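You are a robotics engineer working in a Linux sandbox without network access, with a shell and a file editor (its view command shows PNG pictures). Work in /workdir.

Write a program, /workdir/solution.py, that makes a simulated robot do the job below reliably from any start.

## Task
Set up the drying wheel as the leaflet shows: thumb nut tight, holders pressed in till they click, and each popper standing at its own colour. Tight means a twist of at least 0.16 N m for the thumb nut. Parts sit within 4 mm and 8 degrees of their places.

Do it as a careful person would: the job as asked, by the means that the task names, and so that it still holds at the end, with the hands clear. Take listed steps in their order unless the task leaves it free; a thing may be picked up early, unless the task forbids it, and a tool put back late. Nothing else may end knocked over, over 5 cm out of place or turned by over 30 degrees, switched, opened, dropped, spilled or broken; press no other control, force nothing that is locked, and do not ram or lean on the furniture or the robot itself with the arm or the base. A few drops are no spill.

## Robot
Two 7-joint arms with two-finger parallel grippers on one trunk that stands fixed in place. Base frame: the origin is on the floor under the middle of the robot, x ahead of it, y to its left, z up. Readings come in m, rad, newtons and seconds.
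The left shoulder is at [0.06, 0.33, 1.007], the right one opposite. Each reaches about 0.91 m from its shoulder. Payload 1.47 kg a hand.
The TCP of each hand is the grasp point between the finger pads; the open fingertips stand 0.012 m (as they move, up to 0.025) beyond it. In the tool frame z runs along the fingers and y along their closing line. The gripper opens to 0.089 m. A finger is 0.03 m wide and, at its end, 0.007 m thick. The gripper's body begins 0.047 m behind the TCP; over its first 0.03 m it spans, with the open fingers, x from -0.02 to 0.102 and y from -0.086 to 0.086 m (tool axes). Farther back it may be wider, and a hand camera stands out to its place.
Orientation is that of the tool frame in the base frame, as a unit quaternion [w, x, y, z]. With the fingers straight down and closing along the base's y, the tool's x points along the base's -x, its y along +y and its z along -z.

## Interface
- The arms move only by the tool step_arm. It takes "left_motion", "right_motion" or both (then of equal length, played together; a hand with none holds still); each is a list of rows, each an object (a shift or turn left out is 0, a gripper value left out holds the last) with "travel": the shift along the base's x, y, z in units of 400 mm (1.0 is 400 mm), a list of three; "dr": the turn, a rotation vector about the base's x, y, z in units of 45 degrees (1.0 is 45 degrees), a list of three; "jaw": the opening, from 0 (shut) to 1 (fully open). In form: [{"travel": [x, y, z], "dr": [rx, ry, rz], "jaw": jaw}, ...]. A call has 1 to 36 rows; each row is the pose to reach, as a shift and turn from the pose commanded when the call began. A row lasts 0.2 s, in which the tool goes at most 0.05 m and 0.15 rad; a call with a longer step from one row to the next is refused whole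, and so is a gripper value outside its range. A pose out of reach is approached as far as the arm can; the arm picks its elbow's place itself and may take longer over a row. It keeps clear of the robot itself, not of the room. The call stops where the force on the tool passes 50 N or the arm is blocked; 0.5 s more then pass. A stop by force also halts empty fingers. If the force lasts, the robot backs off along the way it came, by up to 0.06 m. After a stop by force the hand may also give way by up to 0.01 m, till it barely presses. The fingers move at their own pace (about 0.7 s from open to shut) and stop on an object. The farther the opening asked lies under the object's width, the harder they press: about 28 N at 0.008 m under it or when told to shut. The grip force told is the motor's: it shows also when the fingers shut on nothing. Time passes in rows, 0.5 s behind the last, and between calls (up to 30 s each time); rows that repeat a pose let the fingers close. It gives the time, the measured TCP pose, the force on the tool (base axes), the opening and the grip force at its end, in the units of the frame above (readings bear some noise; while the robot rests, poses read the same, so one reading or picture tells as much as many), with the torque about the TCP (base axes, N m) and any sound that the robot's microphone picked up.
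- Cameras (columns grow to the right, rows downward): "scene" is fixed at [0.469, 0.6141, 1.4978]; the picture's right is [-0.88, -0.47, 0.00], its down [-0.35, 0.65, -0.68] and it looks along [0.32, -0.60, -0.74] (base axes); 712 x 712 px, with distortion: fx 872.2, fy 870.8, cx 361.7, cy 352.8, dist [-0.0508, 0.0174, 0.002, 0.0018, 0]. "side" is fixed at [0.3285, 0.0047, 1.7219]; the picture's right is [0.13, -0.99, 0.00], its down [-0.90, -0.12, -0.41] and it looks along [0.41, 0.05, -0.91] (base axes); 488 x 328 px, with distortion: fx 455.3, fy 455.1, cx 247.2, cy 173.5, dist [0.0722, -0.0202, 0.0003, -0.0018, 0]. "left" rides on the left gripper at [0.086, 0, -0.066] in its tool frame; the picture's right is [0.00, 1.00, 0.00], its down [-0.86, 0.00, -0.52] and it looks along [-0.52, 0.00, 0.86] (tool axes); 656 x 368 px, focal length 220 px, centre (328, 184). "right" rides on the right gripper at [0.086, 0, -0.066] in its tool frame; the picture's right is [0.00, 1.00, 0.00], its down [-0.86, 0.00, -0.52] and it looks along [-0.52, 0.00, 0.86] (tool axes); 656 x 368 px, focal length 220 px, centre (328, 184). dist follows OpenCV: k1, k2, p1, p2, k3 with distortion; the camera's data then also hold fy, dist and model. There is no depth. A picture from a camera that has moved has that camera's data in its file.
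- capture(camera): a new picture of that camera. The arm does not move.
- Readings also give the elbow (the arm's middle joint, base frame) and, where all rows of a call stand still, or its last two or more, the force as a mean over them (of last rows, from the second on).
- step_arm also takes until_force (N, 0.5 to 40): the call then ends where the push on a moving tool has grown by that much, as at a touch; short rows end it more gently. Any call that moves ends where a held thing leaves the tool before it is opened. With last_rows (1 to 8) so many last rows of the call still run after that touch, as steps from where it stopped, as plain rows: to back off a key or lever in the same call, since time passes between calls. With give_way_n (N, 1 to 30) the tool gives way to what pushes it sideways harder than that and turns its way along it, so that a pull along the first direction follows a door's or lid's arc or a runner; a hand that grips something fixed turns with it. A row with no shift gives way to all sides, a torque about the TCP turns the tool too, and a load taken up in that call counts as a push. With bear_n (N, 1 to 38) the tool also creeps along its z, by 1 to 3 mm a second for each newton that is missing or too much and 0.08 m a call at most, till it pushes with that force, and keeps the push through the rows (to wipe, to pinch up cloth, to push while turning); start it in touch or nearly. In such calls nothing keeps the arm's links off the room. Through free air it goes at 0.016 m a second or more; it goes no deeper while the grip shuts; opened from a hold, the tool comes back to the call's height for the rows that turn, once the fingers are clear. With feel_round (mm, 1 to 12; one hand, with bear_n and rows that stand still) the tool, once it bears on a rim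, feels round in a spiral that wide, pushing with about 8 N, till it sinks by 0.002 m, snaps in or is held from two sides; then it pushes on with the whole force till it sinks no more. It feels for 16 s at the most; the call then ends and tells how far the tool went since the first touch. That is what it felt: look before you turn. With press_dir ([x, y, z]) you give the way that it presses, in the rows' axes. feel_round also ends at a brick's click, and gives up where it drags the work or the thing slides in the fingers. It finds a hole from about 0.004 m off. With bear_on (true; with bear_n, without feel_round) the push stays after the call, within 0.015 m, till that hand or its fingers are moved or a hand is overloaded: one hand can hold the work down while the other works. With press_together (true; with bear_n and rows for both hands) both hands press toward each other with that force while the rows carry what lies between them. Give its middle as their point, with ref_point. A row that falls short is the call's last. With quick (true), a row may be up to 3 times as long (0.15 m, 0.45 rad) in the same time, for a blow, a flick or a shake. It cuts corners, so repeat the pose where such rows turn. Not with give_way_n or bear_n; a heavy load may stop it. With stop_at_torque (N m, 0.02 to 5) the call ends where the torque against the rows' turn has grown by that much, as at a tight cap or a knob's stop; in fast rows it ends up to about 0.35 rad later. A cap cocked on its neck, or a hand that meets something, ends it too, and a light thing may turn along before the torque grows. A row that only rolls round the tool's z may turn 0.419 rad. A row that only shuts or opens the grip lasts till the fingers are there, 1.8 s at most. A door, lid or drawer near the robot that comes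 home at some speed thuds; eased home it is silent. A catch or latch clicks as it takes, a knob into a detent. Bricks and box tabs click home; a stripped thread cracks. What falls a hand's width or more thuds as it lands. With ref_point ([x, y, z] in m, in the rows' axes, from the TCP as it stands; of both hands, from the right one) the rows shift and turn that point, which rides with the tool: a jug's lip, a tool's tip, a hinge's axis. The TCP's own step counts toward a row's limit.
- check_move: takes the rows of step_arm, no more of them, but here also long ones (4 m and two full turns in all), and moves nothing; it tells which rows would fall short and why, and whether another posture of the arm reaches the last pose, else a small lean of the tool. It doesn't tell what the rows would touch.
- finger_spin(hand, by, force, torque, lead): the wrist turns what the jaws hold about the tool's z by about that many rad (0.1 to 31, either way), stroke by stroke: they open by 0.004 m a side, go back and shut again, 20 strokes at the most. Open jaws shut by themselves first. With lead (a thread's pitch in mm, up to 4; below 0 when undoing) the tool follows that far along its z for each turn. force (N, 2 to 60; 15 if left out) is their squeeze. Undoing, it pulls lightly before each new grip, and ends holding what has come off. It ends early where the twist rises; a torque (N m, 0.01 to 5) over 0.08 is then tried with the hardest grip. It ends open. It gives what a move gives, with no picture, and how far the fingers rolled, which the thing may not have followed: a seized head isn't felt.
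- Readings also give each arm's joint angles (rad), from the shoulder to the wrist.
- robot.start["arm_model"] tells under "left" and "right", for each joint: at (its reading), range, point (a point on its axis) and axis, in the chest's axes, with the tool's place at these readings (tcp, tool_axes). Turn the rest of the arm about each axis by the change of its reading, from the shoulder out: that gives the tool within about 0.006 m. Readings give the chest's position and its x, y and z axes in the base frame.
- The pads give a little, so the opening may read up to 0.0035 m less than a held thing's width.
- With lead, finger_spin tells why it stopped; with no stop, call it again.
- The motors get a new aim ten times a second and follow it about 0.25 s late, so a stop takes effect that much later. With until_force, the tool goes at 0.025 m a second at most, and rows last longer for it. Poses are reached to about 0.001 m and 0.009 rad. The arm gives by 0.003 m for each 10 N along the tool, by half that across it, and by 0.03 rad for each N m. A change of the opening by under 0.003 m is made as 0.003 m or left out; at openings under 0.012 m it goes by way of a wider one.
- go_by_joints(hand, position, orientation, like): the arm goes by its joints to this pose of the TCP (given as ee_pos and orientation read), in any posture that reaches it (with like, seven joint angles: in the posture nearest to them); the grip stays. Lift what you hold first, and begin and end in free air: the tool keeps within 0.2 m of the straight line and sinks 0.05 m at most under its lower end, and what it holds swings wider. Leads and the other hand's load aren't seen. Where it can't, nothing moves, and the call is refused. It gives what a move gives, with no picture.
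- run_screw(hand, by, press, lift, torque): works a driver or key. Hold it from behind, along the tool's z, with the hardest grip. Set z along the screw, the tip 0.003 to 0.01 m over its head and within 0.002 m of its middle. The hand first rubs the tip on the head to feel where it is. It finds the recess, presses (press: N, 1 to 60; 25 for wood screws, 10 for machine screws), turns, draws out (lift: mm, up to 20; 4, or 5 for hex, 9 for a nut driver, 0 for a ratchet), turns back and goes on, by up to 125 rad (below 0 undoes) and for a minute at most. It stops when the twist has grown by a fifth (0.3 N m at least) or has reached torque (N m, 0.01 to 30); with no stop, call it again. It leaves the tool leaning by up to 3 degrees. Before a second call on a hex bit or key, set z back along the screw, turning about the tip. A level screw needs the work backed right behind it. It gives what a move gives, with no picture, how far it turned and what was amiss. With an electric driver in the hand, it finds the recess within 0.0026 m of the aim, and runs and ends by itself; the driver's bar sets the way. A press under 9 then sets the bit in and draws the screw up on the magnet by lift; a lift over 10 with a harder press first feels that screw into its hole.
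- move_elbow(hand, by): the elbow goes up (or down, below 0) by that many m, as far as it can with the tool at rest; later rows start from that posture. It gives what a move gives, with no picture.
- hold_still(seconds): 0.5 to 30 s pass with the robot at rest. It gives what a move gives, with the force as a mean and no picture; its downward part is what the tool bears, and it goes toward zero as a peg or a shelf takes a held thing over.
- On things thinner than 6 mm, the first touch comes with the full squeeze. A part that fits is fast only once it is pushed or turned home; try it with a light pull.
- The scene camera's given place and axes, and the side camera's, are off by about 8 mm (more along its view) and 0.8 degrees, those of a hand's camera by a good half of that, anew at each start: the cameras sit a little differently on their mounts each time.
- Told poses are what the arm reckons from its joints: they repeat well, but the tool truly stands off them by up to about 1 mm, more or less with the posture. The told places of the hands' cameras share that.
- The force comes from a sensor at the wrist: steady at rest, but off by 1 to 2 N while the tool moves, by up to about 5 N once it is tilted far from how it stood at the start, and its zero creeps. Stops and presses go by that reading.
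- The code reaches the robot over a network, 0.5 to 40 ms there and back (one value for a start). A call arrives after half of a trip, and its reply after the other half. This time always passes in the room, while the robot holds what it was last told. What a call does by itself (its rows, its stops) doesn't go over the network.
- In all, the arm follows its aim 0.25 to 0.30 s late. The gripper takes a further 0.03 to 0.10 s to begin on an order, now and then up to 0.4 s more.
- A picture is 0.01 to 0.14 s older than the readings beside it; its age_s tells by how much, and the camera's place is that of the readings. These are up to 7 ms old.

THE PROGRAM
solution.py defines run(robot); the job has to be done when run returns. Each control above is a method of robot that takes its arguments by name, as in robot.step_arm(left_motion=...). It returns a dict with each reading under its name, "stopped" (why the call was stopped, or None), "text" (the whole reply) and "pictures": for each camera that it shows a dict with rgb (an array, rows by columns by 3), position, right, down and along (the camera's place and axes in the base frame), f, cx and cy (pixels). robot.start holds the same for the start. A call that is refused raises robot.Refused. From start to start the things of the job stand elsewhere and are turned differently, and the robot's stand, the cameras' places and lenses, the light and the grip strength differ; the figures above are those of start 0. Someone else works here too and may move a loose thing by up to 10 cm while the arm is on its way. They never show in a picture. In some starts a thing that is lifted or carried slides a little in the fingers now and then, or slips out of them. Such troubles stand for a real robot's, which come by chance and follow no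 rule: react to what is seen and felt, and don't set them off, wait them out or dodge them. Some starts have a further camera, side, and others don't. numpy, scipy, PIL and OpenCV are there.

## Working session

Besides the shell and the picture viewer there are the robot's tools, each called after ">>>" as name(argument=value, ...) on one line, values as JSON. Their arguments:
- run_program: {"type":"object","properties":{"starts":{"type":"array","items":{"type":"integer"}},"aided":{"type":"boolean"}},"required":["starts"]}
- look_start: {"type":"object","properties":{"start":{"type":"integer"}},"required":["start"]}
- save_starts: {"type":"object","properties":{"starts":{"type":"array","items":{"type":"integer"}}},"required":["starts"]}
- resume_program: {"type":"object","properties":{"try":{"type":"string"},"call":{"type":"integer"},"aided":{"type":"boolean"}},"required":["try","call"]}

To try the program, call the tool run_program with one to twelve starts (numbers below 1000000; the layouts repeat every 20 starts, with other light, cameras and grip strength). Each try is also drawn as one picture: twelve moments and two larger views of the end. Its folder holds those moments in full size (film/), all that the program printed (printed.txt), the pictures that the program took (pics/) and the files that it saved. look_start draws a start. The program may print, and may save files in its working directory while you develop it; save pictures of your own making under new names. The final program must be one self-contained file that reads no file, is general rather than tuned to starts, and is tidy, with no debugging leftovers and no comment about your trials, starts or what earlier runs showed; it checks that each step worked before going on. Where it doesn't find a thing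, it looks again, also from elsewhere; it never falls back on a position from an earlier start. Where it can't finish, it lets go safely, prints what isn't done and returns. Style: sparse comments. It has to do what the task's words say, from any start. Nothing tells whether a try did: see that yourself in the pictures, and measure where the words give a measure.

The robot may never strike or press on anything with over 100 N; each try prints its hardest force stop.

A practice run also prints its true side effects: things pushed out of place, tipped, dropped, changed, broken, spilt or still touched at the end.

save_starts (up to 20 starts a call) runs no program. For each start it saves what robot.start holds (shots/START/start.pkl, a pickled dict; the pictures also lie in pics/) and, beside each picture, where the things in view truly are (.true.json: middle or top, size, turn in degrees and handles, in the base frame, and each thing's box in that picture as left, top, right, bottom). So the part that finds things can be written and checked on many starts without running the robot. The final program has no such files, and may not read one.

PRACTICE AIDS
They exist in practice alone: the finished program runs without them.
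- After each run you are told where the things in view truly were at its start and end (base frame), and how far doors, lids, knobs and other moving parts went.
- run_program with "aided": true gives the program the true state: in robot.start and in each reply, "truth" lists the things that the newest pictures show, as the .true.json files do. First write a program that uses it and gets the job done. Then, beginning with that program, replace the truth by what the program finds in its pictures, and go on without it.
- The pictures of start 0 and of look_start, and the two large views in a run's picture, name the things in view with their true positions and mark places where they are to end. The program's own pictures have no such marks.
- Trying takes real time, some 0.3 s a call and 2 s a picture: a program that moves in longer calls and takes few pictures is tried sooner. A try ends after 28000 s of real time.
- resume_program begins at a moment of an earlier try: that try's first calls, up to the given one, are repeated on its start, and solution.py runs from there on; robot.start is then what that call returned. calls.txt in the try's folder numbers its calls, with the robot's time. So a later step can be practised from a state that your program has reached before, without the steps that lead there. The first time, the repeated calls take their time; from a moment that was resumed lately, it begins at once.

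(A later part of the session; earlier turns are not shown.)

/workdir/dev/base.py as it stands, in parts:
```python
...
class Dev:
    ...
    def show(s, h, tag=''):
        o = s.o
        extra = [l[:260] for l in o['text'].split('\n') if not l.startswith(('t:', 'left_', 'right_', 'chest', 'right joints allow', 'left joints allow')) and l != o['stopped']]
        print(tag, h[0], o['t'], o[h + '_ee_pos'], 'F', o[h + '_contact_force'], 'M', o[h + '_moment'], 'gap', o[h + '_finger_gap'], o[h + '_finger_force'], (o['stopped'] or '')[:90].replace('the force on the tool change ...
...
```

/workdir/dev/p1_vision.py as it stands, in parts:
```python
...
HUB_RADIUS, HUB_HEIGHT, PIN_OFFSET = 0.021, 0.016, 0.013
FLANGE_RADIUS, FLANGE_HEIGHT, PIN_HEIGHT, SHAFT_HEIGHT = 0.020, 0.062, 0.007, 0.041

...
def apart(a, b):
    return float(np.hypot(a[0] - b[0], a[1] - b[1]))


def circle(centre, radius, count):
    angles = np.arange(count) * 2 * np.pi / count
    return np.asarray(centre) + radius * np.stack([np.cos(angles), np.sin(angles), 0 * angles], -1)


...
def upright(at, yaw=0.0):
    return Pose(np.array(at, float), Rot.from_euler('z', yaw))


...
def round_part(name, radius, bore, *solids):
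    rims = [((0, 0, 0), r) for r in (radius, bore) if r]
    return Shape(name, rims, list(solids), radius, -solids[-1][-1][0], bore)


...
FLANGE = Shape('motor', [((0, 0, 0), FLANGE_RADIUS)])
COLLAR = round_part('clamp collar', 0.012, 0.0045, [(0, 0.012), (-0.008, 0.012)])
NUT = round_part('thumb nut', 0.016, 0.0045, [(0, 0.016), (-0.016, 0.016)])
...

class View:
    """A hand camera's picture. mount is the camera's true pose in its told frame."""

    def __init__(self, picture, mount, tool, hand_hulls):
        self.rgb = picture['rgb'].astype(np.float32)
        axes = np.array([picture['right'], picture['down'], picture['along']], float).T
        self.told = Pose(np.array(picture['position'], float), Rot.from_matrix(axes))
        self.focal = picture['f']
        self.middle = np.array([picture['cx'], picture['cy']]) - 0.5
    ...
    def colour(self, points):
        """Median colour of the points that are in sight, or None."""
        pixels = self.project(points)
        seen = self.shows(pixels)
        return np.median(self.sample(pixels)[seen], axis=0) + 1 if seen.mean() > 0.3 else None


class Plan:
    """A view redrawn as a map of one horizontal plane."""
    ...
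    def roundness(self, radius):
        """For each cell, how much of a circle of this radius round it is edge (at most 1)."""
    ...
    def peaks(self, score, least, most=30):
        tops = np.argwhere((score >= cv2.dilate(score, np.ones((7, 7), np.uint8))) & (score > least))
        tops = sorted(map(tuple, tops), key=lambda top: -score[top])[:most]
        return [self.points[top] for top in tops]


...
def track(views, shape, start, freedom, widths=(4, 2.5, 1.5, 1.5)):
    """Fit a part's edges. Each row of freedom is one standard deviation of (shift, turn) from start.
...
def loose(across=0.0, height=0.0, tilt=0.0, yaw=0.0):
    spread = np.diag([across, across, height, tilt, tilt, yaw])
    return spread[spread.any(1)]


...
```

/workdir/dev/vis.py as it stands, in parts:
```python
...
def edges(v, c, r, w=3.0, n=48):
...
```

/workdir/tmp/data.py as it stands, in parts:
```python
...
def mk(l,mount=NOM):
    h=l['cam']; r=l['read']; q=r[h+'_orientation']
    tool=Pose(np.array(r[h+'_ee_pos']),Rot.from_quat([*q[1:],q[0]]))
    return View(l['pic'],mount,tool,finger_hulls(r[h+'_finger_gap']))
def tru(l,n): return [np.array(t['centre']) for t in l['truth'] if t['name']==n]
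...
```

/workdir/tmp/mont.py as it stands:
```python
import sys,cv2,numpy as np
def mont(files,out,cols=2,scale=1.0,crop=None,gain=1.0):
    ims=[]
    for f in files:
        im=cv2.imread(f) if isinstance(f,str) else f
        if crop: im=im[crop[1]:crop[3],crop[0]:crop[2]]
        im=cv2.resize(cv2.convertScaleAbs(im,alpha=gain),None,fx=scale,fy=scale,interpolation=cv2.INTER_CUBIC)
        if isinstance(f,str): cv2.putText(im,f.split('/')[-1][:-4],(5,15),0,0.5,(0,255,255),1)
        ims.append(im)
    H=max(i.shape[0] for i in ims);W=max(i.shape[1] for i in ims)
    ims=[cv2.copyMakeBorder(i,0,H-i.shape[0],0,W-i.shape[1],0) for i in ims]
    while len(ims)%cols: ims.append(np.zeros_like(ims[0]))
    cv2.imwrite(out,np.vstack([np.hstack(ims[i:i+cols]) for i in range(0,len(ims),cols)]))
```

```bash
cd /workdir; python3 - <<'E'
import re
s=open('dev/p1_vision.py').read()
s=s.replace("FLANGE_RADIUS, FLANGE_HEIGHT, PIN_HEIGHT, SHAFT_HEIGHT = 0.020, 0.062, 0.007, 0.041",
"FLANGE_RADIUS, FLANGE_HEIGHT, PIN_HEIGHT, SHAFT_HEIGHT = 0.0196, 0.062, 0.008, 0.041")
a=s.index("COLLAR = round_part"); b=s.index("class View")
s=s[:a]+'''COLLAR = round_part('clamp collar', 0.0118, 0.0045, [(0, 0.0118), (-0.008, 0.0118)])
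NUT = round_part('thumb nut', 0.0157, 0.0048, [(0, 0.0157), (-0.016, 0.0157)])
HOLDER = round_part('holder', 0.009, 0.0054, [(0, 0.009), (-0.022, 0.009)], [(-0.022, 0.0045), (-0.030, 0.0045)])
POPPER = round_part('popper', 0.0103, 0,
                    [(0, 0.0103), (-0.012, 0.0109), (-0.025, 0.011), (-0.04, 0.0103), (-0.057, 0.008), (-0.078, 0.0042)],
                    [(-0.078, 0.004), (-0.1, 0.004)])


'''+s[b:]
open('dev/p1_vision.py','w').write(s)
E
cat > tmp/t3.py <<'E'
import sys; sys.path.insert(0,'/workdir/tmp')
from data import *
M=pickle.load(open('tmp/mounts.pkl','rb'))
def sat(c): return (c.max()-c.min())/c.max()
def spots(view,shape,z,least=0.2):
    plan=Plan(view,(view.eye[0],view.eye[1],z),0.3,0.001)
    score=sum(plan.roundness(r) for _,r in shape.rims)/len(shape.rims)
    out=[]
    for p in plan.peaks(score,least,14):
        pose,met=track([view],shape,upright(p),loose(0.002),(2,1.5))
        R=shape.rims[0][1]
        face=view.colour(pose(circle((0,0,0),(R+max(shape.bore,R*0.4))/2,16))); hole=view.colour(pose(circle((0,0,0),0.002,8))); ar=view.colour(pose(circle((0,0,0),R+0.005,24)))
        if face is None or hole is None or ar is None: continue
        i=np.argmin(np.linalg.norm(plan.points-p,axis=2))
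        out.append((pose.at,score.ravel()[i],met,face.mean()/hole.mean(),face.mean()/ar.mean(),sat(face),face.mean()))
    return out
for st in (1,3,5,6,8,10):
    L=pickle.load(open(f'runs/007_start{st}/log.pkl','rb'))
    for idx,mount in ((0,M[st]),):
        v=mk(L[idx],mount)
        for shape,name,z in ((FLANGE,'turner motor',0.811),(COLLAR,'clamp collar',0.757),(NUT,'thumb nut',0.765)):
            T=tru(L[idx],name); S=spots(v,shape,z)
            good=[s for s in S if min(apart(s[0],t) for t in T)<0.005]; bad=[s for s in S if not min(apart(s[0],t) for t in T)<0.005]
            print(st,name[:6],'GOOD',[np.round([1000*min(apart(s[0],t) for t in T),*s[1:]],2).tolist() for s in good][:1],'bad',[np.round([*s[0][:2],*s[1:6]],2).tolist() for s in sorted(bad,key=lambda s:-s[1]*s[2])[:2]])
E
python3 tmp/t3.py
```

```text
1 turner GOOD [[1.0, 0.74, 0.88, 1.95, 0.73, 0.05, 111.31]] bad [[0.74, -0.15, 0.52, 0.57, 2.6, 1.19, 0.02], [0.67, 0.02, 0.47, 0.62, 0.95, 0.74, 0.06]]
1 clamp  GOOD [[1.31, 0.99, 1.0, 7.27, 2.11, 0.06, 126.2]] bad [[0.81, -0.12, 0.66, 0.42, 0.81, 0.58, 0.78], [0.47, -0.15, 0.53, 0.52, 0.86, 1.09, 0.09]]
1 thumb  GOOD [[1.73, 0.8, 0.81, 25.13, 0.83, 0.07, 46.59]] bad [[0.81, -0.19, 0.97, 0.84, 1.22, 0.5, 0.73], [0.75, -0.22, 0.98, 0.82, 2.58, 0.67, 0.82]]
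3 turner GOOD [[1.12, 0.76, 0.88, 1.2, 0.74, 0.14, 103.21]] bad [[0.74, -0.15, 0.55, 0.52, 2.28, 1.21, 0.1], [0.68, 0.02, 0.51, 0.55, 0.98, 0.77, 0.12]]
3 clamp  GOOD [[1.3, 0.98, 0.86, 7.21, 2.09, 0.07, 119.99]] bad [[0.75, -0.09, 0.75, 0.44, 0.78, 0.48, 0.64], [0.81, -0.12, 0.81, 0.38, 1.24, 0.61, 0.8]]
3 thumb  GOOD [[1.28, 0.84, 0.67, 14.54, 0.82, 0.06, 44.73]] bad [[0.81, -0.19, 0.96, 0.75, 1.45, 0.5, 0.68], [0.81, -0.12, 0.97, 0.71, 1.79, 0.57, 0.85]]
5 turner GOOD [[0.43, 0.69, 0.88, 1.88, 0.75, 0.16, 109.13]] bad [[0.46, -0.11, 0.46, 0.65, 0.85, 0.44, 0.39], [0.67, 0.02, 0.45, 0.6, 0.94, 0.75, 0.14]]
5 clamp  GOOD [[0.68, 0.98, 1.0, 8.69, 2.1, 0.11, 123.42]] bad [[0.6, -0.19, 0.47, 0.7, 17.89, 0.92, 0.13], [0.76, -0.16, 0.46, 0.64, 3.28, 1.01, 0.13]]
5 thumb  GOOD [[0.29, 0.71, 0.8, 18.66, 0.82, 0.12, 44.07]] bad [[0.81, -0.12, 0.95, 0.82, 1.69, 0.58, 0.85], [0.75, -0.22, 0.95, 0.81, 2.38, 0.69, 0.87]]
6 turner GOOD [[0.68, 0.74, 0.9, 2.09, 0.74, 0.14, 101.85]] bad [[0.73, -0.15, 0.53, 0.52, 1.31, 1.19, 0.09], [0.67, 0.02, 0.46, 0.6, 0.95, 0.73, 0.1]]
6 clamp  GOOD [[0.12, 0.97, 1.0, 5.98, 2.08, 0.05, 118.35]] bad [[0.6, -0.19, 0.49, 0.69, 22.32, 0.98, 0.04], [0.81, -0.19, 0.66, 0.41, 0.8, 0.51, 0.66]]
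6 thumb  GOOD [[0.81, 0.78, 0.81, 20.84, 0.83, 0.05, 42.14]] bad [[0.81, -0.12, 0.97, 0.86, 1.5, 0.56, 0.85], [0.7, -0.12, 0.97, 0.85, 4.61, 0.73, 0.55]]
8 turner GOOD [[1.38, 0.74, 0.95, 1.7, 0.75, 0.1, 101.78]] bad [[0.67, 0.02, 0.5, 0.6, 0.95, 0.72, 0.09], [0.74, -0.15, 0.56, 0.42, 2.28, 1.19, 0.08]]
8 clamp  GOOD [[0.9, 0.98, 0.98, 9.17, 2.15, 0.04, 117.39]] bad [[0.81, -0.12, 0.77, 0.43, 1.78, 0.58, 0.78], [0.81, -0.19, 0.68, 0.38, 0.8, 0.51, 0.66]]
8 thumb  GOOD [[0.96, 0.78, 0.68, 41.86, 0.81, 0.05, 41.86]] bad [[0.75, -0.22, 0.98, 0.82, 2.48, 0.68, 0.86], [0.81, -0.12, 0.97, 0.82, 1.61, 0.56, 0.85]]
10 turner GOOD [[1.07, 0.68, 0.92, 1.38, 0.79, 0.09, 100.31]] bad [[0.67, 0.02, 0.46, 0.7, 0.93, 0.71, 0.06], [0.67, 0.02, 0.46, 0.6, 0.96, 0.74, 0.08]]
10 clamp  GOOD [[1.28, 0.98, 1.0, 7.25, 2.24, 0.01, 122.45]] bad [[0.58, -0.18, 0.48, 0.69, 29.55, 0.94, 0.01], [0.47, -0.16, 0.49, 0.59, 0.74, 1.1, 0.02]]
10 thumb  GOOD [[1.16, 0.75, 0.84, 37.29, 0.86, 0.04, 43.13]] bad [[0.69, -0.19, 0.96, 0.86, 2.38, 0.45, 0.71], [0.74, -0.09, 0.95, 0.87, 1.62, 0.43, 0.65]]
```

```bash
cd /workdir; cat > dev/p1_vision.py <<'E'
"""Set up the drying wheel: wheel, clamp collar, thumb nut, six holders, six poppers."""
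import copy
from dataclasses import dataclass, field

import cv2
import numpy as np
from scipy.ndimage import gaussian_filter1d
from scipy.optimize import least_squares, linear_sum_assignment
from scipy.spatial import ConvexHull
from scipy.spatial.transform import Rotation as Rot

UP = np.array([0.0, 0.0, 1.0])


class Trouble(Exception):
    """A step did not work."""


# ---------------------------------------------------------------- geometry

def level(angle):
    return np.array([np.cos(angle), np.sin(angle), 0.0])


def wrap(angle):
    return (angle + np.pi) % (2 * np.pi) - np.pi


def apart(a, b):
    return float(np.hypot(a[0] - b[0], a[1] - b[1]))


def circle(centre, radius, count):
    angles = np.arange(count) * 2 * np.pi / count
    return np.asarray(centre) + radius * np.stack([np.cos(angles), np.sin(angles), 0 * angles], -1)


@dataclass
class Pose:
    at: np.ndarray
    turn: Rot = field(default_factory=Rot.identity)

    def __call__(self, points):
        return self.turn.apply(points) + self.at

    def __mul__(self, other):
        return Pose(self(other.at), self.turn * other.turn)

    def inverse(self):
        return Pose(-self.turn.inv().apply(self.at), self.turn.inv())

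    def shifted(self, shift):
        return Pose(self.at + shift, self.turn)

    @property
    def axis(self):
        return self.turn.apply(UP)

    @property
    def tilt(self):
        return float(np.arccos(np.clip(self.axis[2], -1, 1)))

    @property
    def yaw(self):
        x = self.turn.apply([1, 0, 0])
        return float(np.arctan2(x[1], x[0]))


def upright(at, yaw=0.0):
    return Pose(np.array(at, float), Rot.from_euler('z', yaw))


# ---------------------------------------------------------------- the kit (sizes in m)

SEAT_CIRCLE, RING_RADIUS, WHEEL_RADIUS, DISC_HEIGHT, HUB_HEIGHT = 0.065, 0.0162, 0.085, 0.008, 0.016
PIN_OFFSET, PIN_HEIGHT, SHAFT_HEIGHT, THREAD_PITCH_MM = 0.013, 0.008, 0.041, 1.25
HOLDER_BODY = 0.022
SEATS = np.array([SEAT_CIRCLE * level(np.radians(30 + 60 * k)) for k in range(6)])


@dataclass(eq=False)
class Shape:
    """A round part, with its origin in the middle of its upper face."""
    name: str
    rims: list          # circles (centre, radius) on that face
    solids: list        # convex lathe profiles of (z, radius)
    rest: float         # height of that face over the mat as the kit is laid out
    width: float = 0.0  # where it is gripped
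    dip: float = 0.0    # how far under that face the fingertips go
    outlined: bool = True

    @property
    def length(self):
        return -self.solids[-1][-1][0]

    @property
    def crown(self):
        return self.solids[0][0][0]


def tube(top, bottom, radius):
    return [(top, radius), (bottom, radius)]


def rims(*radii):
    return [((0, 0, 0), radius) for radius in radii]


MOTOR = Shape('motor', rims(0.0196), [tube(SHAFT_HEIGHT, 0, 0.004), tube(0, -0.012, 0.02), tube(-0.012, -0.062, 0.078)],
              rest=0.062, outlined=False)
WHEEL = Shape('wheel', [(seat, RING_RADIUS) for seat in SEATS],
              [tube(HUB_HEIGHT, 0, 0.021), tube(0, -DISC_HEIGHT, WHEEL_RADIUS)],
              rest=DISC_HEIGHT, width=0.042, dip=-0.003, outlined=False)
COLLAR = Shape('clamp collar', rims(0.0118, 0.0045), [tube(0, -0.008, 0.0118)], rest=0.008, width=0.0235, dip=0.006)
NUT = Shape('thumb nut', rims(0.0157, 0.0048), [tube(0, -0.016, 0.0157)], rest=0.016, width=0.032, dip=0.012)
HOLDER = Shape('holder', rims(0.009, 0.0054), [tube(0, -HOLDER_BODY, 0.009), tube(-HOLDER_BODY, -0.03, 0.0045)],
               rest=0.034, width=0.018, dip=0.018)
POPPER = Shape('popper', rims(0.0103),
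               [[(0, 0.0103), (-0.012, 0.0109), (-0.025, 0.011), (-0.04, 0.0103), (-0.057, 0.008), (-0.078, 0.0042)],
                tube(-0.078, -0.1, 0.004)], rest=0.104, width=0.022, dip=0.034)


@dataclass(eq=False)
class Part:
    shape: Shape
    pose: Pose
    colour: np.ndarray = None

    @property
    def top(self):
        return max(hull[:, 2].max() for hull in self.hulls())

    def hulls(self, extra=0.0):
        return [self.pose(np.vstack([circle((0, 0, z), r + extra, 16) for z, r in profile]))
                for profile in self.shape.solids]

    def cloud(self):
        rings = []
        for profile in self.shape.solids:
            heights, radii = np.array(profile[::-1]).T
            for z in np.arange(heights[-1], heights[0], -0.012):
                for radius in np.arange(np.interp(z, heights, radii), 0, -0.02):
                    rings.append(circle((0, 0, z), radius, 8 + int(400 * radius)))
        return self.pose(np.vstack(rings))


# ---------------------------------------------------------------- seeing

class View:
    """A hand camera's picture. mount is the camera's true pose in its told frame."""

    def __init__(self, picture, mount, white, fingers):
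        self.rgb = picture['rgb'].astype(np.float32) / np.float32(white)
        axes = np.array([picture['right'], picture['down'], picture['along']], float).T
        self.told = Pose(np.array(picture['position'], float), Rot.from_matrix(axes))
        self.focal = picture['f']
        self.middle = np.array([picture['cx'], picture['cy']]) - 0.5
        camera = self.told * mount
        self.eye, self.axes = camera.at, camera.turn.as_matrix()
        self.free = np.zeros(self.rgb.shape[:2], np.uint8)
        self.free[2:-2, 2:-2] = 1
        self.hide(fingers)

    def hide(self, hulls):
        for hull in hulls:
            corners = np.clip(self.project(hull), -5000, 5000)
            cv2.fillConvexPoly(self.free, cv2.convexHull(corners.round().astype(np.int32)), 0)

    def past(self, parts):
        """The same view without what these parts cover."""
        view = copy.copy(self)
        view.free = self.free.copy()
        view.hide(hull for part in parts for hull in part.hulls(0.0012))
        return view

    def project(self, points):
        local = (np.asarray(points) - self.eye) @ self.axes
        return self.focal * local[..., :2] / np.maximum(local[..., 2:], 1e-3) + self.middle

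    def sample(self, pixels):
        grid = np.clip(pixels, -9, 9999).astype(np.float32).reshape(-1, pixels.shape[-2], 2)
        colours = cv2.remap(self.rgb, grid, None, cv2.INTER_CUBIC, borderMode=cv2.BORDER_REPLICATE)
        return np.maximum(colours, 0).reshape(pixels.shape[:-1] + (3,))

    def shows(self, pixels):
        index = np.clip(pixels.round(), 0, np.array(self.free.shape[::-1]) - 1).astype(int)
        return self.free[index[..., 1], index[..., 0]] > 0

    def colour(self, points):
        """Median colour of the points that are in sight, or None."""
        pixels = self.project(points)
        seen = self.shows(pixels)
        return np.median(self.sample(pixels)[seen], axis=0) + 1 if seen.mean() > 0.3 else None


class Plan:
    """A view redrawn as a map of one horizontal plane."""

    def __init__(self, view, centre, half, cell):
        steps = np.arange(-half, half + cell / 2, cell)
        self.points = np.stack(np.broadcast_arrays(centre[0] + steps[None], centre[1] + steps[:, None], centre[2]), -1)
        pixels = view.project(self.points)
        self.cell, seen = cell, view.shows(pixels)
        shade = cv2.GaussianBlur(np.log(view.sample(pixels) + 12), (0, 0), 0.9)
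        gx, gy = (cv2.Sobel(shade, cv2.CV_32F, *d, scale=1 / 8) for d in ((1, 0), (0, 1)))
        power = (gx * gx + gy * gy).sum(2)
        floor = 4 * np.median(power[seen]) + 2e-5 if seen.any() else 1.0
        weight = (seen / (power + floor)).astype(np.float32)
        self.grain = [(gx * gx - gy * gy).sum(2) * weight, (2 * gx * gy).sum(2) * weight]

    def roundness(self, radius):
        """For each cell, how much of a circle of this radius round it is edge (at most 1)."""
        reach = int(radius / self.cell) + 3
        y, x = np.mgrid[-reach:reach + 1, -reach:reach + 1]
        band = np.exp(-0.5 * ((np.hypot(x, y) - radius / self.cell) / 0.6) ** 2)
        angle = 2 * np.arctan2(y, x)
        return sum(cv2.filter2D(grain, -1, (band * wave(angle) / band.sum()).astype(np.float32))
                   for grain, wave in zip(self.grain, (np.cos, np.sin)))

    def peaks(self, score, least, most=30):
        tops = np.argwhere((score >= cv2.dilate(score, np.ones((7, 7), np.uint8))) & (score > least))
        tops = sorted(map(tuple, tops), key=lambda top: -score[top])[:most]
        return [self.points[top] for top in tops]


def outline(view, shape, pose):
    """Points (in the part's frame) and picture normals of the edges that the part should show."""
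    points, normals = [], []

    def add(ring, keep=True):
        pixels = view.project(pose(ring))
        along = np.roll(pixels, -1, 0) - np.roll(pixels, 1, 0)
        normal = np.stack([along[:, 1], -along[:, 0]], -1) / (np.linalg.norm(along, axis=1)[:, None] + 1e-9)
        keep = keep & view.shows(pixels)
        points.append(ring[keep])
        normals.append(normal[keep])

    for centre, radius in shape.rims:
        add(circle(centre, radius, 40 if radius > 0.006 else 24))
    hidden = [view.project(pose(circle(*shape.rims[0], 40)))]
    for profile in shape.solids if shape.outlined else ():
        knots = np.vstack([circle((0, 0, z), r, 48) for z, r in profile])
        pixels = view.project(pose(knots)).astype(np.float32)
        order = cv2.convexHull(pixels, returnPoints=False)[:, 0]
        order = np.append(order, order[0])
        path = np.append(0, np.cumsum(np.linalg.norm(np.diff(pixels[order], axis=0), axis=1)))
        marks = np.linspace(0, path[-1], int(np.clip(path[-1] / 2.5, 8, 120)), endpoint=False)
        ring = np.stack([np.interp(marks, path, knots[order, k]) for k in range(3)], -1)
        keep = np.ones(len(ring), bool)
        for cover in hidden:
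            cover = cv2.convexHull(cover.astype(np.float32))
            keep &= [cv2.pointPolygonTest(cover, tuple(p), True) < -1 for p in view.project(pose(ring))]
        add(ring, keep)
        hidden.append(pixels)
    return np.vstack(points), np.vstack(normals)


def nearest_edges(view, pixels, normals, width):
    """Offsets along the normals to the clearest edge within width pixels; nan where there is none."""
    steps = np.arange(-width - 1, width + 1.01, 0.25)
    strips = np.sqrt(view.sample(pixels[:, None] + steps[None, :, None] * normals[:, None]) + 4)
    slope = np.linalg.norm(gaussian_filter1d(strips, 2.5, axis=1, order=1), axis=2) * 4
    crest = np.zeros_like(slope)
    inner = slope[:, 1:-1]
    crest[:, 1:-1] = inner * (inner > slope[:, :-2]) * (inner >= slope[:, 2:])
    best = np.clip((crest * np.exp(-0.5 * (steps / width) ** 2)).argmax(1), 1, len(steps) - 2)
    before, top, after = (slope[np.arange(len(best)), best + k] for k in (-1, 0, 1))
    offset = steps[best] + 0.125 * (before - after) / np.minimum(before - 2 * top + after, -1e-6)
    return np.where((crest[np.arange(len(best)), best] > 0.12) & (np.abs(offset) <= width + 0.5), offset, np.nan)


def track(views, shape, start, freedom, widths=(4, 2.5, 1.5, 1.5)):
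    """Fit a part's edges. Each row of freedom is one standard deviation of (shift, turn) from start.
    Gives the pose and the share of edge points that were met."""
    def posed(x):
        change = x @ freedom
        return Pose(start.at + change[:3], Rot.from_rotvec(change[3:]) * start.turn)

    x, met = np.zeros(len(freedom)), 0.0
    for width in widths:
        pose, matches, expected = posed(x), [], 0
        for view in views:
            points, normals = outline(view, shape, pose)
            if len(points):
                pixels = view.project(pose(points))
                offset = nearest_edges(view, pixels, normals, width)
                found = np.isfinite(offset)
                if found.any():
                    matches.append((view, points[found], normals[found], (pixels + offset[:, None] * normals)[found]))
                expected += len(points)
        if sum(len(match[1]) for match in matches) < 12:
            return pose, 0.0

        def misses(x):
            pose = posed(x)
            return np.concatenate([((view.project(pose(p)) - edge) * n).sum(1) for view, p, n, edge in matches])

        for _ in range(3):
            miss = misses(x)
            slope = np.stack([(misses(x + step) - miss) * 100 for step in np.eye(len(x)) / 100], -1)
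            weighted = slope.T / (1 + (miss / (0.3 * width)) ** 2)
            x = x - np.linalg.solve(weighted @ slope + np.eye(len(x)), weighted @ miss + x)
        met = float((np.abs(misses(x)) < 0.7).sum() / expected)
    return posed(x), met


def loose(across=0.0, height=0.0, tilt=0.0, yaw=0.0):
    spread = np.diag([across, across, height, tilt, tilt, yaw])
    return spread[spread.any(1)]


def saturation(colour):
    return 1 - colour.min() / colour.max()


def find_wheel(view, centre, half, heights):
    """The best level hexagon of seat rings in the view (its yaw up to a sixth of a turn), or None."""
    best = (0.4, None)
    for z in heights:
        plan = Plan(view, (centre[0], centre[1], z), half + WHEEL_RADIUS, 0.002)
        rings = cv2.dilate(plan.roundness(RING_RADIUS), np.ones((3, 3), np.uint8))
        for yaw in np.radians(np.arange(0, 60, 3)):
            cells = (upright((0, 0, 0), yaw)(SEATS) / plan.cell).round().astype(int)
            score = sum(np.roll(rings, (-y, -x), (0, 1)) for x, y, _ in cells) / 6
            top = np.unravel_index(score.argmax(), score.shape)
            if score[top] > best[0]:
                best = (score[top], upright(plan.points[top], yaw))
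    if best[1] is None:
        return None
    pose, _ = track([view], WHEEL, best[1], loose(0.01, 0.01, 0.02, 0.1), (6, 4))
    pose, met = track([view], WHEEL, pose, loose(0.01, 0.01, 0.05, 0.1), (2.5, 1.5))
    return pose if met > 0.55 else None


def pin_hole_facing(view, wheel):
    """The wheel's pose with its x axis through the hub's pin hole, or None."""
    turns = [wheel * upright((0, 0, 0), k * np.pi / 3) for k in range(6)]
    shades = [view.colour(pose(circle((PIN_OFFSET, 0, HUB_HEIGHT), 0.0015, 8))) for pose in turns]
    shades = np.array([np.inf if shade is None else shade.mean() for shade in shades])
    darkest, second = np.sort(shades)[:2]
    return turns[shades.argmin()] if np.isfinite(second) and darkest < 0.8 * second else None


def pin_facing(views, flange):
    """The flange's pose with its x axis through the red drive pin, or None."""
    redness = np.zeros(120)
    for view in views:
        for z in np.linspace(0.3, 0.9, 4) * PIN_HEIGHT:
            pixels = view.project(circle(flange.at + z * UP, PIN_OFFSET, 120))
            r, g, b = (view.sample(pixels) + 8).T
            redness += view.shows(pixels) * np.clip(r / np.maximum(g, b) - 1.3, 0, 0.7) / (4 * len(views))
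    pointer = redness ** 2 @ circle((0, 0, 0), 1, 120)
    if redness.max() < 0.2 or np.linalg.norm(pointer) < 0.9 * (redness ** 2).sum():
        return None
    return upright(flange.at, np.arctan2(pointer[1], pointer[0]))


def face_colour(view, shape, pose):
    return view.colour(pose(circle((0, 0, 0), 0.75 * shape.rims[0][1], 20)))


def resembles(view, shape, pose):
    """Whether the shades of a round thing are those of this kind of part."""
    if shape is MOTOR:
        return pin_facing([view], pose) is not None
    face = face_colour(view, shape, pose)
    if shape is POPPER:
        return face is not None and saturation(face) > 0.3
    hole = view.colour(pose(circle((0, 0, 0), 0.002, 8)))
    if face is None or hole is None or saturation(face) > 0.35 or face.mean() < 1.5 * hole.mean():
        return False
    return (face.mean() < 0.3 * np.percentile(view.rgb[::4, ::4], 99) + 20) == (shape is NUT)


def find_parts(view, shape, centre, half):
    """Upright parts of this kind with their faces at the centre's height, the clearest first."""
    plan = Plan(view, centre, half, 0.001)
    score = sum(plan.roundness(radius) for _, radius in shape.rims) / len(shape.rims)
    found = []
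    for point in plan.peaks(score, 0.3):
        pose, met = track([view], shape, upright(point), loose(0.002), (2, 1.5))
        if met > 0.5 and resembles(view, shape, pose) and all(apart(pose.at, other.at) > 0.015 for other in found):
            found.append(pose)
    return found


def camera_mount(sightings):
    """The camera's mount error and the wheel's pose from (view, wheel as seen) pairs; also the misfit in pixels."""
    first = sightings[0][1]
    marks = []
    for view, seen in sightings:
        sixths = round(wrap(first.yaw - seen.yaw) / (np.pi / 3))
        marks.append(view.project((seen * upright((0, 0, 0), sixths * np.pi / 3))(SEATS)))

    def unpack(x):
        wheel = Pose(first.at + x[6:9], Rot.from_rotvec(x[9:]) * upright(UP, first.yaw).turn)
        return Pose(x[:3], Rot.from_rotvec(x[3:6])), wheel

    def misses(x):
        mount, wheel = unpack(x)
        rows = [x[:3] / 0.01, x[3:6] / 0.01, x[9:11] / 0.005]
        for (view, _), mark in zip(sightings, marks):
            local = (view.told * mount).inverse()(wheel(SEATS))
            rows.append((view.focal * local[:, :2] / local[:, 2:] + view.middle - mark).ravel() / 0.5)
        return np.concatenate(rows)

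    fit = least_squares(misses, np.zeros(12), x_scale=1e-3)
    return *unpack(fit.x), float(np.sqrt(np.mean(fit.fun[8:] ** 2)) * 0.5)


E
cat > dev/p2_hand.py <<'E'
# ---------------------------------------------------------------- the hands

CAMERA_AT = np.array([0.086, 0.0, -0.066])
CAMERA_AXIS = np.array([-0.5172, 0.0, 0.8559])
CAMERA_DOWN = np.radians(31)  # the lean at which the camera looks straight down
FINGERS_DOWN = Rot.from_quat([1, 0, 0, 0])
FULL_GAP = 0.089


def attitude(head, lean, roll=0.0):
    """head is the side that the camera is on; lean tips the fingers toward it."""
    return Rot.from_euler('ZYX', [head, -lean, roll]) * FINGERS_DOWN


def fingertip(gap):
    """How far the fingertips stand beyond the TCP at this opening."""
    return np.sqrt(0.055 ** 2 - (gap / 2 - 0.0088) ** 2) - 0.030


def finger_hulls(gap):
    """Corner points of the convex pieces of both fingers, in the tool frame."""
    tip, pad = fingertip(gap), gap / 2
    blade = [(0.0155, pad, pad + 0.0075, tip + 0.0005), (0.0165, pad, pad + 0.013, tip - 0.038)]
    knuckle = [(0.019, pad, pad + 0.022, tip - 0.036), (0.019, pad, pad + 0.042, tip - 0.058),
               (0.019, 0.012, 0.05, -0.085)]
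    return [np.array([(sx * x, side * y, z) for x, near, far, z in piece for sx in (-1, 1) for y in (near, far)])
            for piece in (blade, knuckle) for side in (-1, 1)]


def clearance(tool, gap, points):
    """The least distance from the points to the hand; below zero inside it."""
    tip, pad = fingertip(gap), gap / 2
    boxes = np.array([[(-0.016, 0, tip - 0.038), (0.016, pad + 0.011, tip)],
                      [(-0.019, 0, tip - 0.05), (0.019, pad + 0.028, tip - 0.036)],
                      [(-0.02, 0, -0.077), (0.02, pad + 0.042, tip - 0.05)],
                      [(0.0, 0, -0.1), (0.105, 0.025, -0.047)],
                      [(-0.04, 0, -0.25), (0.04, 0.06, -0.077)]])
    boxes[:, 0, 1] = -boxes[:, 1, 1]
    beyond = np.abs(tool.inverse()(points)[:, None] - boxes.mean(1)) - (boxes[:, 1] - boxes[:, 0]) / 2
    return float((np.linalg.norm(np.maximum(beyond, 0), axis=2) + np.minimum(beyond.max(2), 0)).min())


def aimed(point, distance, head, lean):
    """The tool pose at which the camera has the point in its middle."""
    turn = attitude(head, lean)
    return Pose(point - turn.apply(CAMERA_AT + distance * CAMERA_AXIS), turn)


def grip_on(shape, lean):
    """The tool's pose in the frame of an upright part that it holds."""
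    tips = 0.015 * abs(np.sin(lean)) - shape.dip
    half = min(shape.crown - tips, 0.024) / 2
    turn = attitude(0, lean)
    return Pose((tips + half) * UP - turn.apply(UP) * (fingertip(shape.width) - half / np.cos(lean)), turn)


class Hand:
    def __init__(self, robot, side):
        self.robot, self.side = robot, side
        self.sign = 1 if side == 'left' else -1
        self.shoulder = np.add(robot.start['chest position'], robot.start['arm_model'][side]['point'][0])
        self.mount, self.white, self.calibrated = Pose(np.zeros(3)), np.ones(3), False
        self.load, self.grip = None, None
        self.read(robot.start)

    def read(self, reply):
        w, x, y, z = reply[self.side + '_orientation']
        self.tool = Pose(np.array(reply[self.side + '_ee_pos'], float), Rot.from_quat([x, y, z, w]))
        self.gap = reply[self.side + '_finger_gap']
        if self.load:
            self.load.pose = self.tool * self.grip
        return reply

    def look(self):
        picture = self.robot.capture(camera=self.side)['pictures'][self.side]
        return View(picture, self.mount, self.white, [self.tool(hull) for hull in finger_hulls(self.gap)])

    def bearing(self, point):
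        return float(np.arctan2(point[1] - self.shoulder[1], point[0] - self.shoulder[0]))

    def spare_reach(self, tool):
        wrist = tool((0, 0, -0.247)) - self.shoulder
        return 0.6488 - float(np.hypot(wrist[2], np.hypot(wrist[0], wrist[1]) - 0.076))

    def angles(self, tool):
        """Head, lean and roll, with the head counted within the range of the wrist."""
        head, pitch, roll = (tool.turn * FINGERS_DOWN).as_euler('ZYX')
        middle = -0.3 * self.sign
        return np.array([middle + wrap(head - middle), -pitch, roll])

    def play(self, rows, **options):
        return self.read(self.robot.step_arm(**{self.side + '_motion': rows}, **options))

    def move(self, goal, gap=None, stride=0.04, settle=0, **options):
        """Go straight to the goal. Tells whether something stopped the hand."""
        start, angles = self.tool, self.angles(self.tool)
        shift, swing = goal.at - start.at, self.angles(goal) - angles
        count = int(max(np.linalg.norm(shift) / stride, np.abs(swing).sum() / 0.14)) + 1
        if count + settle > 36 or abs(swing[0]) > 2.8:
            midway = Pose(start.at + shift / 2, attitude(*(angles + swing / 2)))
            return self.move(midway, gap, stride, **options) or self.move(goal, gap, stride, settle, **options)
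        rows = []
        for share in np.minimum(np.arange(1, count + settle + 1) / count, 1):
            turn = attitude(*(angles + share * swing)) * start.turn.inv()
            rows.append({'travel': (share * shift / 0.4).tolist(), 'dr': (turn.as_rotvec() / (np.pi / 4)).tolist()})
            if gap is not None:
                rows[-1]['jaw'] = gap / FULL_GAP
        return bool(self.play(rows, **options)['stopped'])

    def go(self, goal, gap=None, exact=False):
        """A move through free air."""
        if self.move(goal, gap, settle=2 if exact else 1):
            raise Trouble('the %s hand was stopped on its way' % self.side)
        if exact and np.linalg.norm(goal.at - self.tool.at) > 0.0003:
            self.move(goal, settle=1)
        if np.linalg.norm(goal.at - self.tool.at) > 0.01:
            raise Trouble('the %s hand fell short of its goal' % self.side)

    def jaws(self, gap):
        self.play([{'jaw': gap / FULL_GAP}] * 2)

    def bear(self, force, **options):
        """Press straight down with this force."""
        return self.play([{'travel': [0, 0, 0]}] * 5, bear_n=force, press_dir=[0, 0, -1], **options)

    def hold(self, part):
        self.load, self.grip = part, self.tool.inverse() * part.pose

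    def release(self, gap):
        self.load = None
        self.jaws(gap)

    def placing(self, pose):
        """The tool pose that puts the load at this pose."""
        return pose * self.grip.inverse()


E
cat > tmp/data.py <<'E'
import sys; sys.path[:0]=['/workdir/dev','/workdir/tmp']
import pickle, time, glob, os
exec(compile(''.join(open(f).read() for f in sorted(glob.glob('/workdir/dev/p[0-9]_*.py'))),'program','exec'))
from mont import mont
np.set_printoptions(precision=2,suppress=True,linewidth=170)
NOM=Pose(np.zeros(3))
def mk(l,mount=NOM,white=np.ones(3)):
    h=l['cam']; r=l['read']; q=r[h+'_orientation']
    tool=Pose(np.array(r[h+'_ee_pos']),Rot.from_quat([*q[1:],q[0]]))
    return View(l['pic'],mount,white,[tool(x) for x in finger_hulls(r[h+'_finger_gap'])])
def tru(l,n): return [np.array(t['centre']) for t in l['truth'] if t['name']==n]
def drawn(v,shape,pose,scale=4,pad=15,mask=False,gain=1.3):
    p,n=outline(v,shape,pose); uv=v.project(pose(p))
    lo=np.maximum(uv.min(0)-pad,0).astype(int); hi=(uv.max(0)+pad).astype(int)
    im=np.clip(v.rgb*gain,0,255).astype(np.uint8)[...,::-1].copy()
    if mask: im[v.free==0,0]=120
    im=cv2.resize(im[lo[1]:hi[1],lo[0]:hi[0]],None,fx=scale,fy=scale,interpolation=cv2.INTER_CUBIC)
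    for u in uv: cv2.circle(im,tuple(np.round((u-lo+.5)*scale-.5).astype(int).tolist()),1 if scale>2 else 0,(0,255,0),-1)
    return im
def calib(Ls,c):
    S=[]
    for l in Ls:
        v=mk(l); w=find_wheel(v,c,0.03,c[2]+np.arange(-0.016,0.017,0.008))
        if w: S.append((v,w))
    return (*camera_mount(S),len(S))
E
python3 - <<'E'
import pickle,sys
sys.path.insert(0,'/workdir/tmp'); sys.path.insert(0,'/workdir/dev')
M=pickle.load(open('/workdir/tmp/mounts.pkl','rb'))
pickle.dump({k:(m.at,m.turn.as_rotvec()) for k,m in M.items()},open('/workdir/tmp/mounts2.pkl','wb'))
E
cat > tmp/t3.py <<'E'
import sys; sys.path.insert(0,'/workdir/tmp')
from data import *
M={k:Pose(a,Rot.from_rotvec(r)) for k,(a,r) in pickle.load(open('tmp/mounts2.pkl','rb')).items()}
for st in (1,3,5,6,8,10):
    L=pickle.load(open(f'runs/007_start{st}/log.pkl','rb'))
    for idx,shapes in ((0,'MCNH'),(7,'M'),(8,'M'),(10,'CN'),(11,'CN'),(12,'CN'),(13,'CN'),(14,'MCNHP'),(18,'H'),(19,'HP'),(20,'P'),(21,'P')):
        v=mk(L[idx],M[st] if idx<14 else NOM); out=[]
        for c in shapes:
            shape,name={'M':(MOTOR,'turner motor'),'C':(COLLAR,'clamp collar'),'N':(NUT,'thumb nut'),'H':(HOLDER,'lure holder'),'P':(POPPER,'popper')}[c]
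            T=tru(L[idx],name); S=find_parts(v,shape,(v.eye[0],v.eye[1],0.749+shape.rest),0.3)
            out.append(c+':'+''.join('+' if T and min(apart(s.at,t) for t in T)<(0.004 if idx<14 else 0.015) else '(%.2f,%.2f)'%tuple(s.at[:2]) for s in S))
        print(idx,' '.join(out),end=' | ')
    vs=[mk(L[i],M[st]) for i in (7,8,9)]
    f,met=track(vs,MOTOR,upright([*tru(L[7],'turner motor')[0][:2],0.811]),loose(0.003,0.003))
    print('\n   ',st,f.at*1000,met,[round(np.degrees(pin_facing(x,f).yaw),1) for x in (vs,vs[:1],vs[1:2],vs[2:])])
E
time python3 tmp/t3.py
```

```text
0 M:+ C:+ N:+ H:(0.55,0.01) | 7 M:+ | 8 M:+ | 10 C:+ N:+ | 11 C:+ N: | 12 C:+ N:+ | 13 C:+ N:+ | 14 M:+ C:+ N: H:++++++ P:(0.75,-0.03)(0.71,-0.01)+++ | 18 H:+++++ | 19 H:++++++ P:++++++ | 20 P:+++++ | 21 P:+++++ | Traceback (most recent call last):
  File "/workdir/tmp/t3.py", line 15, in <module>
    print('\n   ',st,f.at*1000,met,[round(np.degrees(pin_facing(x,f).yaw),1) for x in (vs,vs[:1],vs[1:2],vs[2:])])
                                                     ^^^^^^^^^^^^^^^^^^^
AttributeError: 'NoneType' object has no attribute 'yaw'

real	0m3.690s
user	0m3.735s
sys	0m0.288s
```

```bash
cd /workdir; ls -la dev tmp/t3.py; cat > tmp/t4.py <<'E'
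import sys; sys.path.insert(0,'/workdir/tmp')
from data import *
M={k:Pose(a,Rot.from_rotvec(r)) for k,(a,r) in pickle.load(open('tmp/mounts2.pkl','rb')).items()}
ims=[]
for st in (1,6):
    L=pickle.load(open(f'runs/007_start{st}/log.pkl','rb'))
    vs=[mk(L[i],M[st]) for i in (7,8,9)]
    f,met=track(vs,MOTOR,upright([*tru(L[7],'turner motor')[0][:2],0.811]),loose(0.003,0.003))
    print(f.at*1000,met,[pin_facing(x,f) is not None for x in (vs,vs[:1],vs[1:2],vs[2:])])
    for v in vs:
        red=np.zeros(120)
        for z in np.linspace(0.3,0.9,4)*PIN_HEIGHT:
            r,g,b=(v.sample(v.project(circle(f.at+z*UP,PIN_OFFSET,120)))+8).T
            red+=np.clip(r/np.maximum(g,b)-1.3,0,0.7)/4
        print([(3*i,round(x,2)) for i,x in enumerate(red) if x>0.1])
        ims.append(drawn(v,MOTOR,f,scale=4,pad=25))
mont(ims,'tmp/a.png',3)
E
python3 tmp/t4.py
```

```text
-rw-r--r-- 1 agent agent 1170 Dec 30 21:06 tmp/t3.py

dev:
total 48
drwxr-xr-x 3 agent agent  4096 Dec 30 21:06 .
drwxr-xr-x 8 agent agent  4096 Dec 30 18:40 ..
drwxr-xr-x 2 agent agent  4096 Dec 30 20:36 __pycache__
-rw-r--r-- 1 agent agent  3440 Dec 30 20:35 base.py
-rw-r--r-- 1 agent agent 17410 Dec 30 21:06 p1_vision.py
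-rw-r--r-- 1 agent agent  6284 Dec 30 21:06 p2_hand.py
-rw-r--r-- 1 agent agent  3264 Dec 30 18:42 vis.py
[676.03  25.78 810.13] 0.7916666666666666 [True, True, True, False]
[(168, np.float64(0.41)), (171, np.float64(0.7)), (174, np.float64(0.7)), (177, np.float64(0.7)), (180, np.float64(0.7)), (183, np.float64(0.7)), (186, np.float64(0.7)), (189, np.float64(0.7))]
[(162, np.float64(0.2)), (165, np.float64(0.43)), (168, np.float64(0.66)), (171, np.float64(0.7)), (174, np.float64(0.7)), (177, np.float64(0.7)), (180, np.float64(0.7)), (183, np.float64(0.7)), (186, np.float64(0.7)), (189, np.float64(0.7)), (192, np.float64(0.7)), (195, np.float64(0.46)), (198, np.float64(0.14))]
[]
[676.49  25.12 810.22] 0.825 [True, True, True, False]
[(168, np.float64(0.42)), (171, np.float64(0.7)), (174, np.float64(0.7)), (177, np.float64(0.7)), (180, np.float64(0.7)), (183, np.float64(0.7)), (186, np.float64(0.7)), (189, np.float64(0.7)), (192, np.float64(0.22))]
[(162, np.float64(0.12)), (165, np.float64(0.32)), (168, np.float64(0.51)), (171, np.float64(0.68)), (174, np.float64(0.7)), (177, np.float64(0.7)), (180, np.float64(0.7)), (183, np.float64(0.7)), (186, np.float64(0.7)), (189, np.float64(0.7)), (192, np.float64(0.67)), (195, np.float64(0.29))]
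[]
```

View /workdir/tmp/a.png

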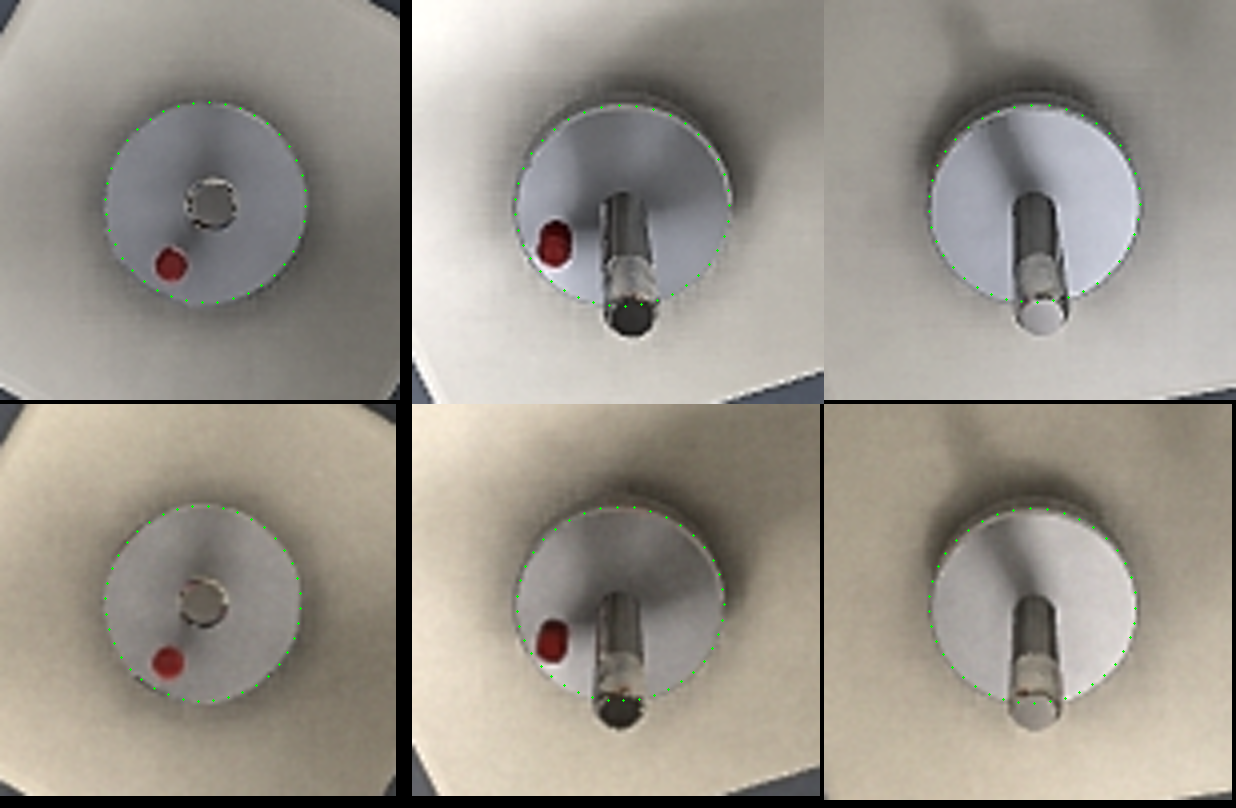

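```bash
cd /workdir; sed -i 's/for x in (vs,vs\[:1\],vs\[1:2\],vs\[2:\])/for x in (vs[:2],vs[:1])/' tmp/t3.py; python3 tmp/t3.py | sed 's/np.float64//g'
```

```text
0 M:+ C:+ N:+ H:(0.55,0.01) | 7 M:+ | 8 M:+ | 10 C:+ N:+ | 11 C:+ N: | 12 C:+ N:+ | 13 C:+ N:+ | 14 M:+ C:+ N: H:++++++ P:(0.75,-0.03)(0.71,-0.01)+++ | 18 H:+++++ | 19 H:++++++ P:++++++ | 20 P:+++++ | 21 P:+++++ | 
    1 [676.03  25.78 810.13] 0.7916666666666666 [(179.6), (179.4)]
0 M:+ C:+ N:+ H: | 7 M:+ | 8 M:+ | 10 C:+ N:+ | 11 C:+ N: | 12 C:+ N:+ | 13 C:+ N:+ | 14 M:+ C:+ N: H:++++++ P:+++(0.65,0.19)(0.60,0.19) | 18 H:++++ | 19 H:+++++ P:++++++ | 20 P:+++++ | 21 P:+++++(0.78,0.22)(0.78,0.19) | 
    3 [675.98  25.93 809.46] 0.85 [(179.8), (179.0)]
0 M:+ C:+(0.76,-0.16)(0.70,0.11) N:+ H: | 7 M:+ | 8 M:+(0.89,-0.08) | 10 C:+ N:+ | 11 C:+ N: | 12 C:+ N:+ | 13 C:+ N:+ | 14 M:+ C:+(0.66,0.30)(0.58,0.30)(0.58,0.23) N: H:+++++ P:(0.75,0.23) | 18 H: | 19 H:++++++ P: | 20 P:(0.81,0.29) | 21 P: | 
    5 [676.92  25.36 810.  ] 0.8083333333333333 [(-179.6), (-179.3)]
0 M:+ C:+ N:+ H:(0.55,0.02) | 7 M:+ | 8 M:+ | 10 C:+ N:+ | 11 C:+ N: | 12 C:+ N:+ | 13 C:+ N:+ | 14 M:+ C:+(0.58,0.28)(0.58,0.22)(0.66,0.28)(0.70,-0.04) N: H:++++++ P:(0.68,-0.08)(0.75,-0.03)+++(0.64,0.19)(0.60,0.20) | 18 H:+++++ | 19 H:++++++ P:++++++ | 20 P:+++++(0.78,0.32) | 21 P:+++++(0.69,0.20) | 
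    6 [676.49  25.12 810.22] 0.825 [(179.9), (179.6)]
0 M:+ C:+ N:+ H: | 7 M:+ | 8 M:+ | 10 C:+ N:(0.60,-0.11)+ | 11 C:+ N: | 12 C:+ N:+ | 13 C:+ N:+ | 14 M:+ C:+ N: H:++++++ P:(0.71,-0.01)(0.75,-0.03)+++ | 18 H:+++++ | 19 H:++++++ P:++++++ | 20 P:+++++(0.77,0.22) | 21 P:+++++ | 
    8 [675.97  25.27 810.06] 0.85 [(-179.5), (-179.9)]
0 M:+ C:+ N:+ H: | 7 M:+ | 8 M:+ | 10 C:+ N:+ | 11 C:+ N: | 12 C:+ N:+ | 13 C:+ N:+ | 14 M:+ C:+(0.58,0.29)(0.66,0.16)(0.58,0.23)(0.66,0.28)(0.69,-0.00) N: H:++++++ P:(0.67,-0.08)(0.71,-0.01)(0.75,-0.04)+++ | 18 H:++++ | 19 H:+++++ P:++++++ | 20 P:+++++ | 21 P:+++++ | 
    10 [670.36  26.77 810.28] 0.775 [(178.3), (178.2)]
```

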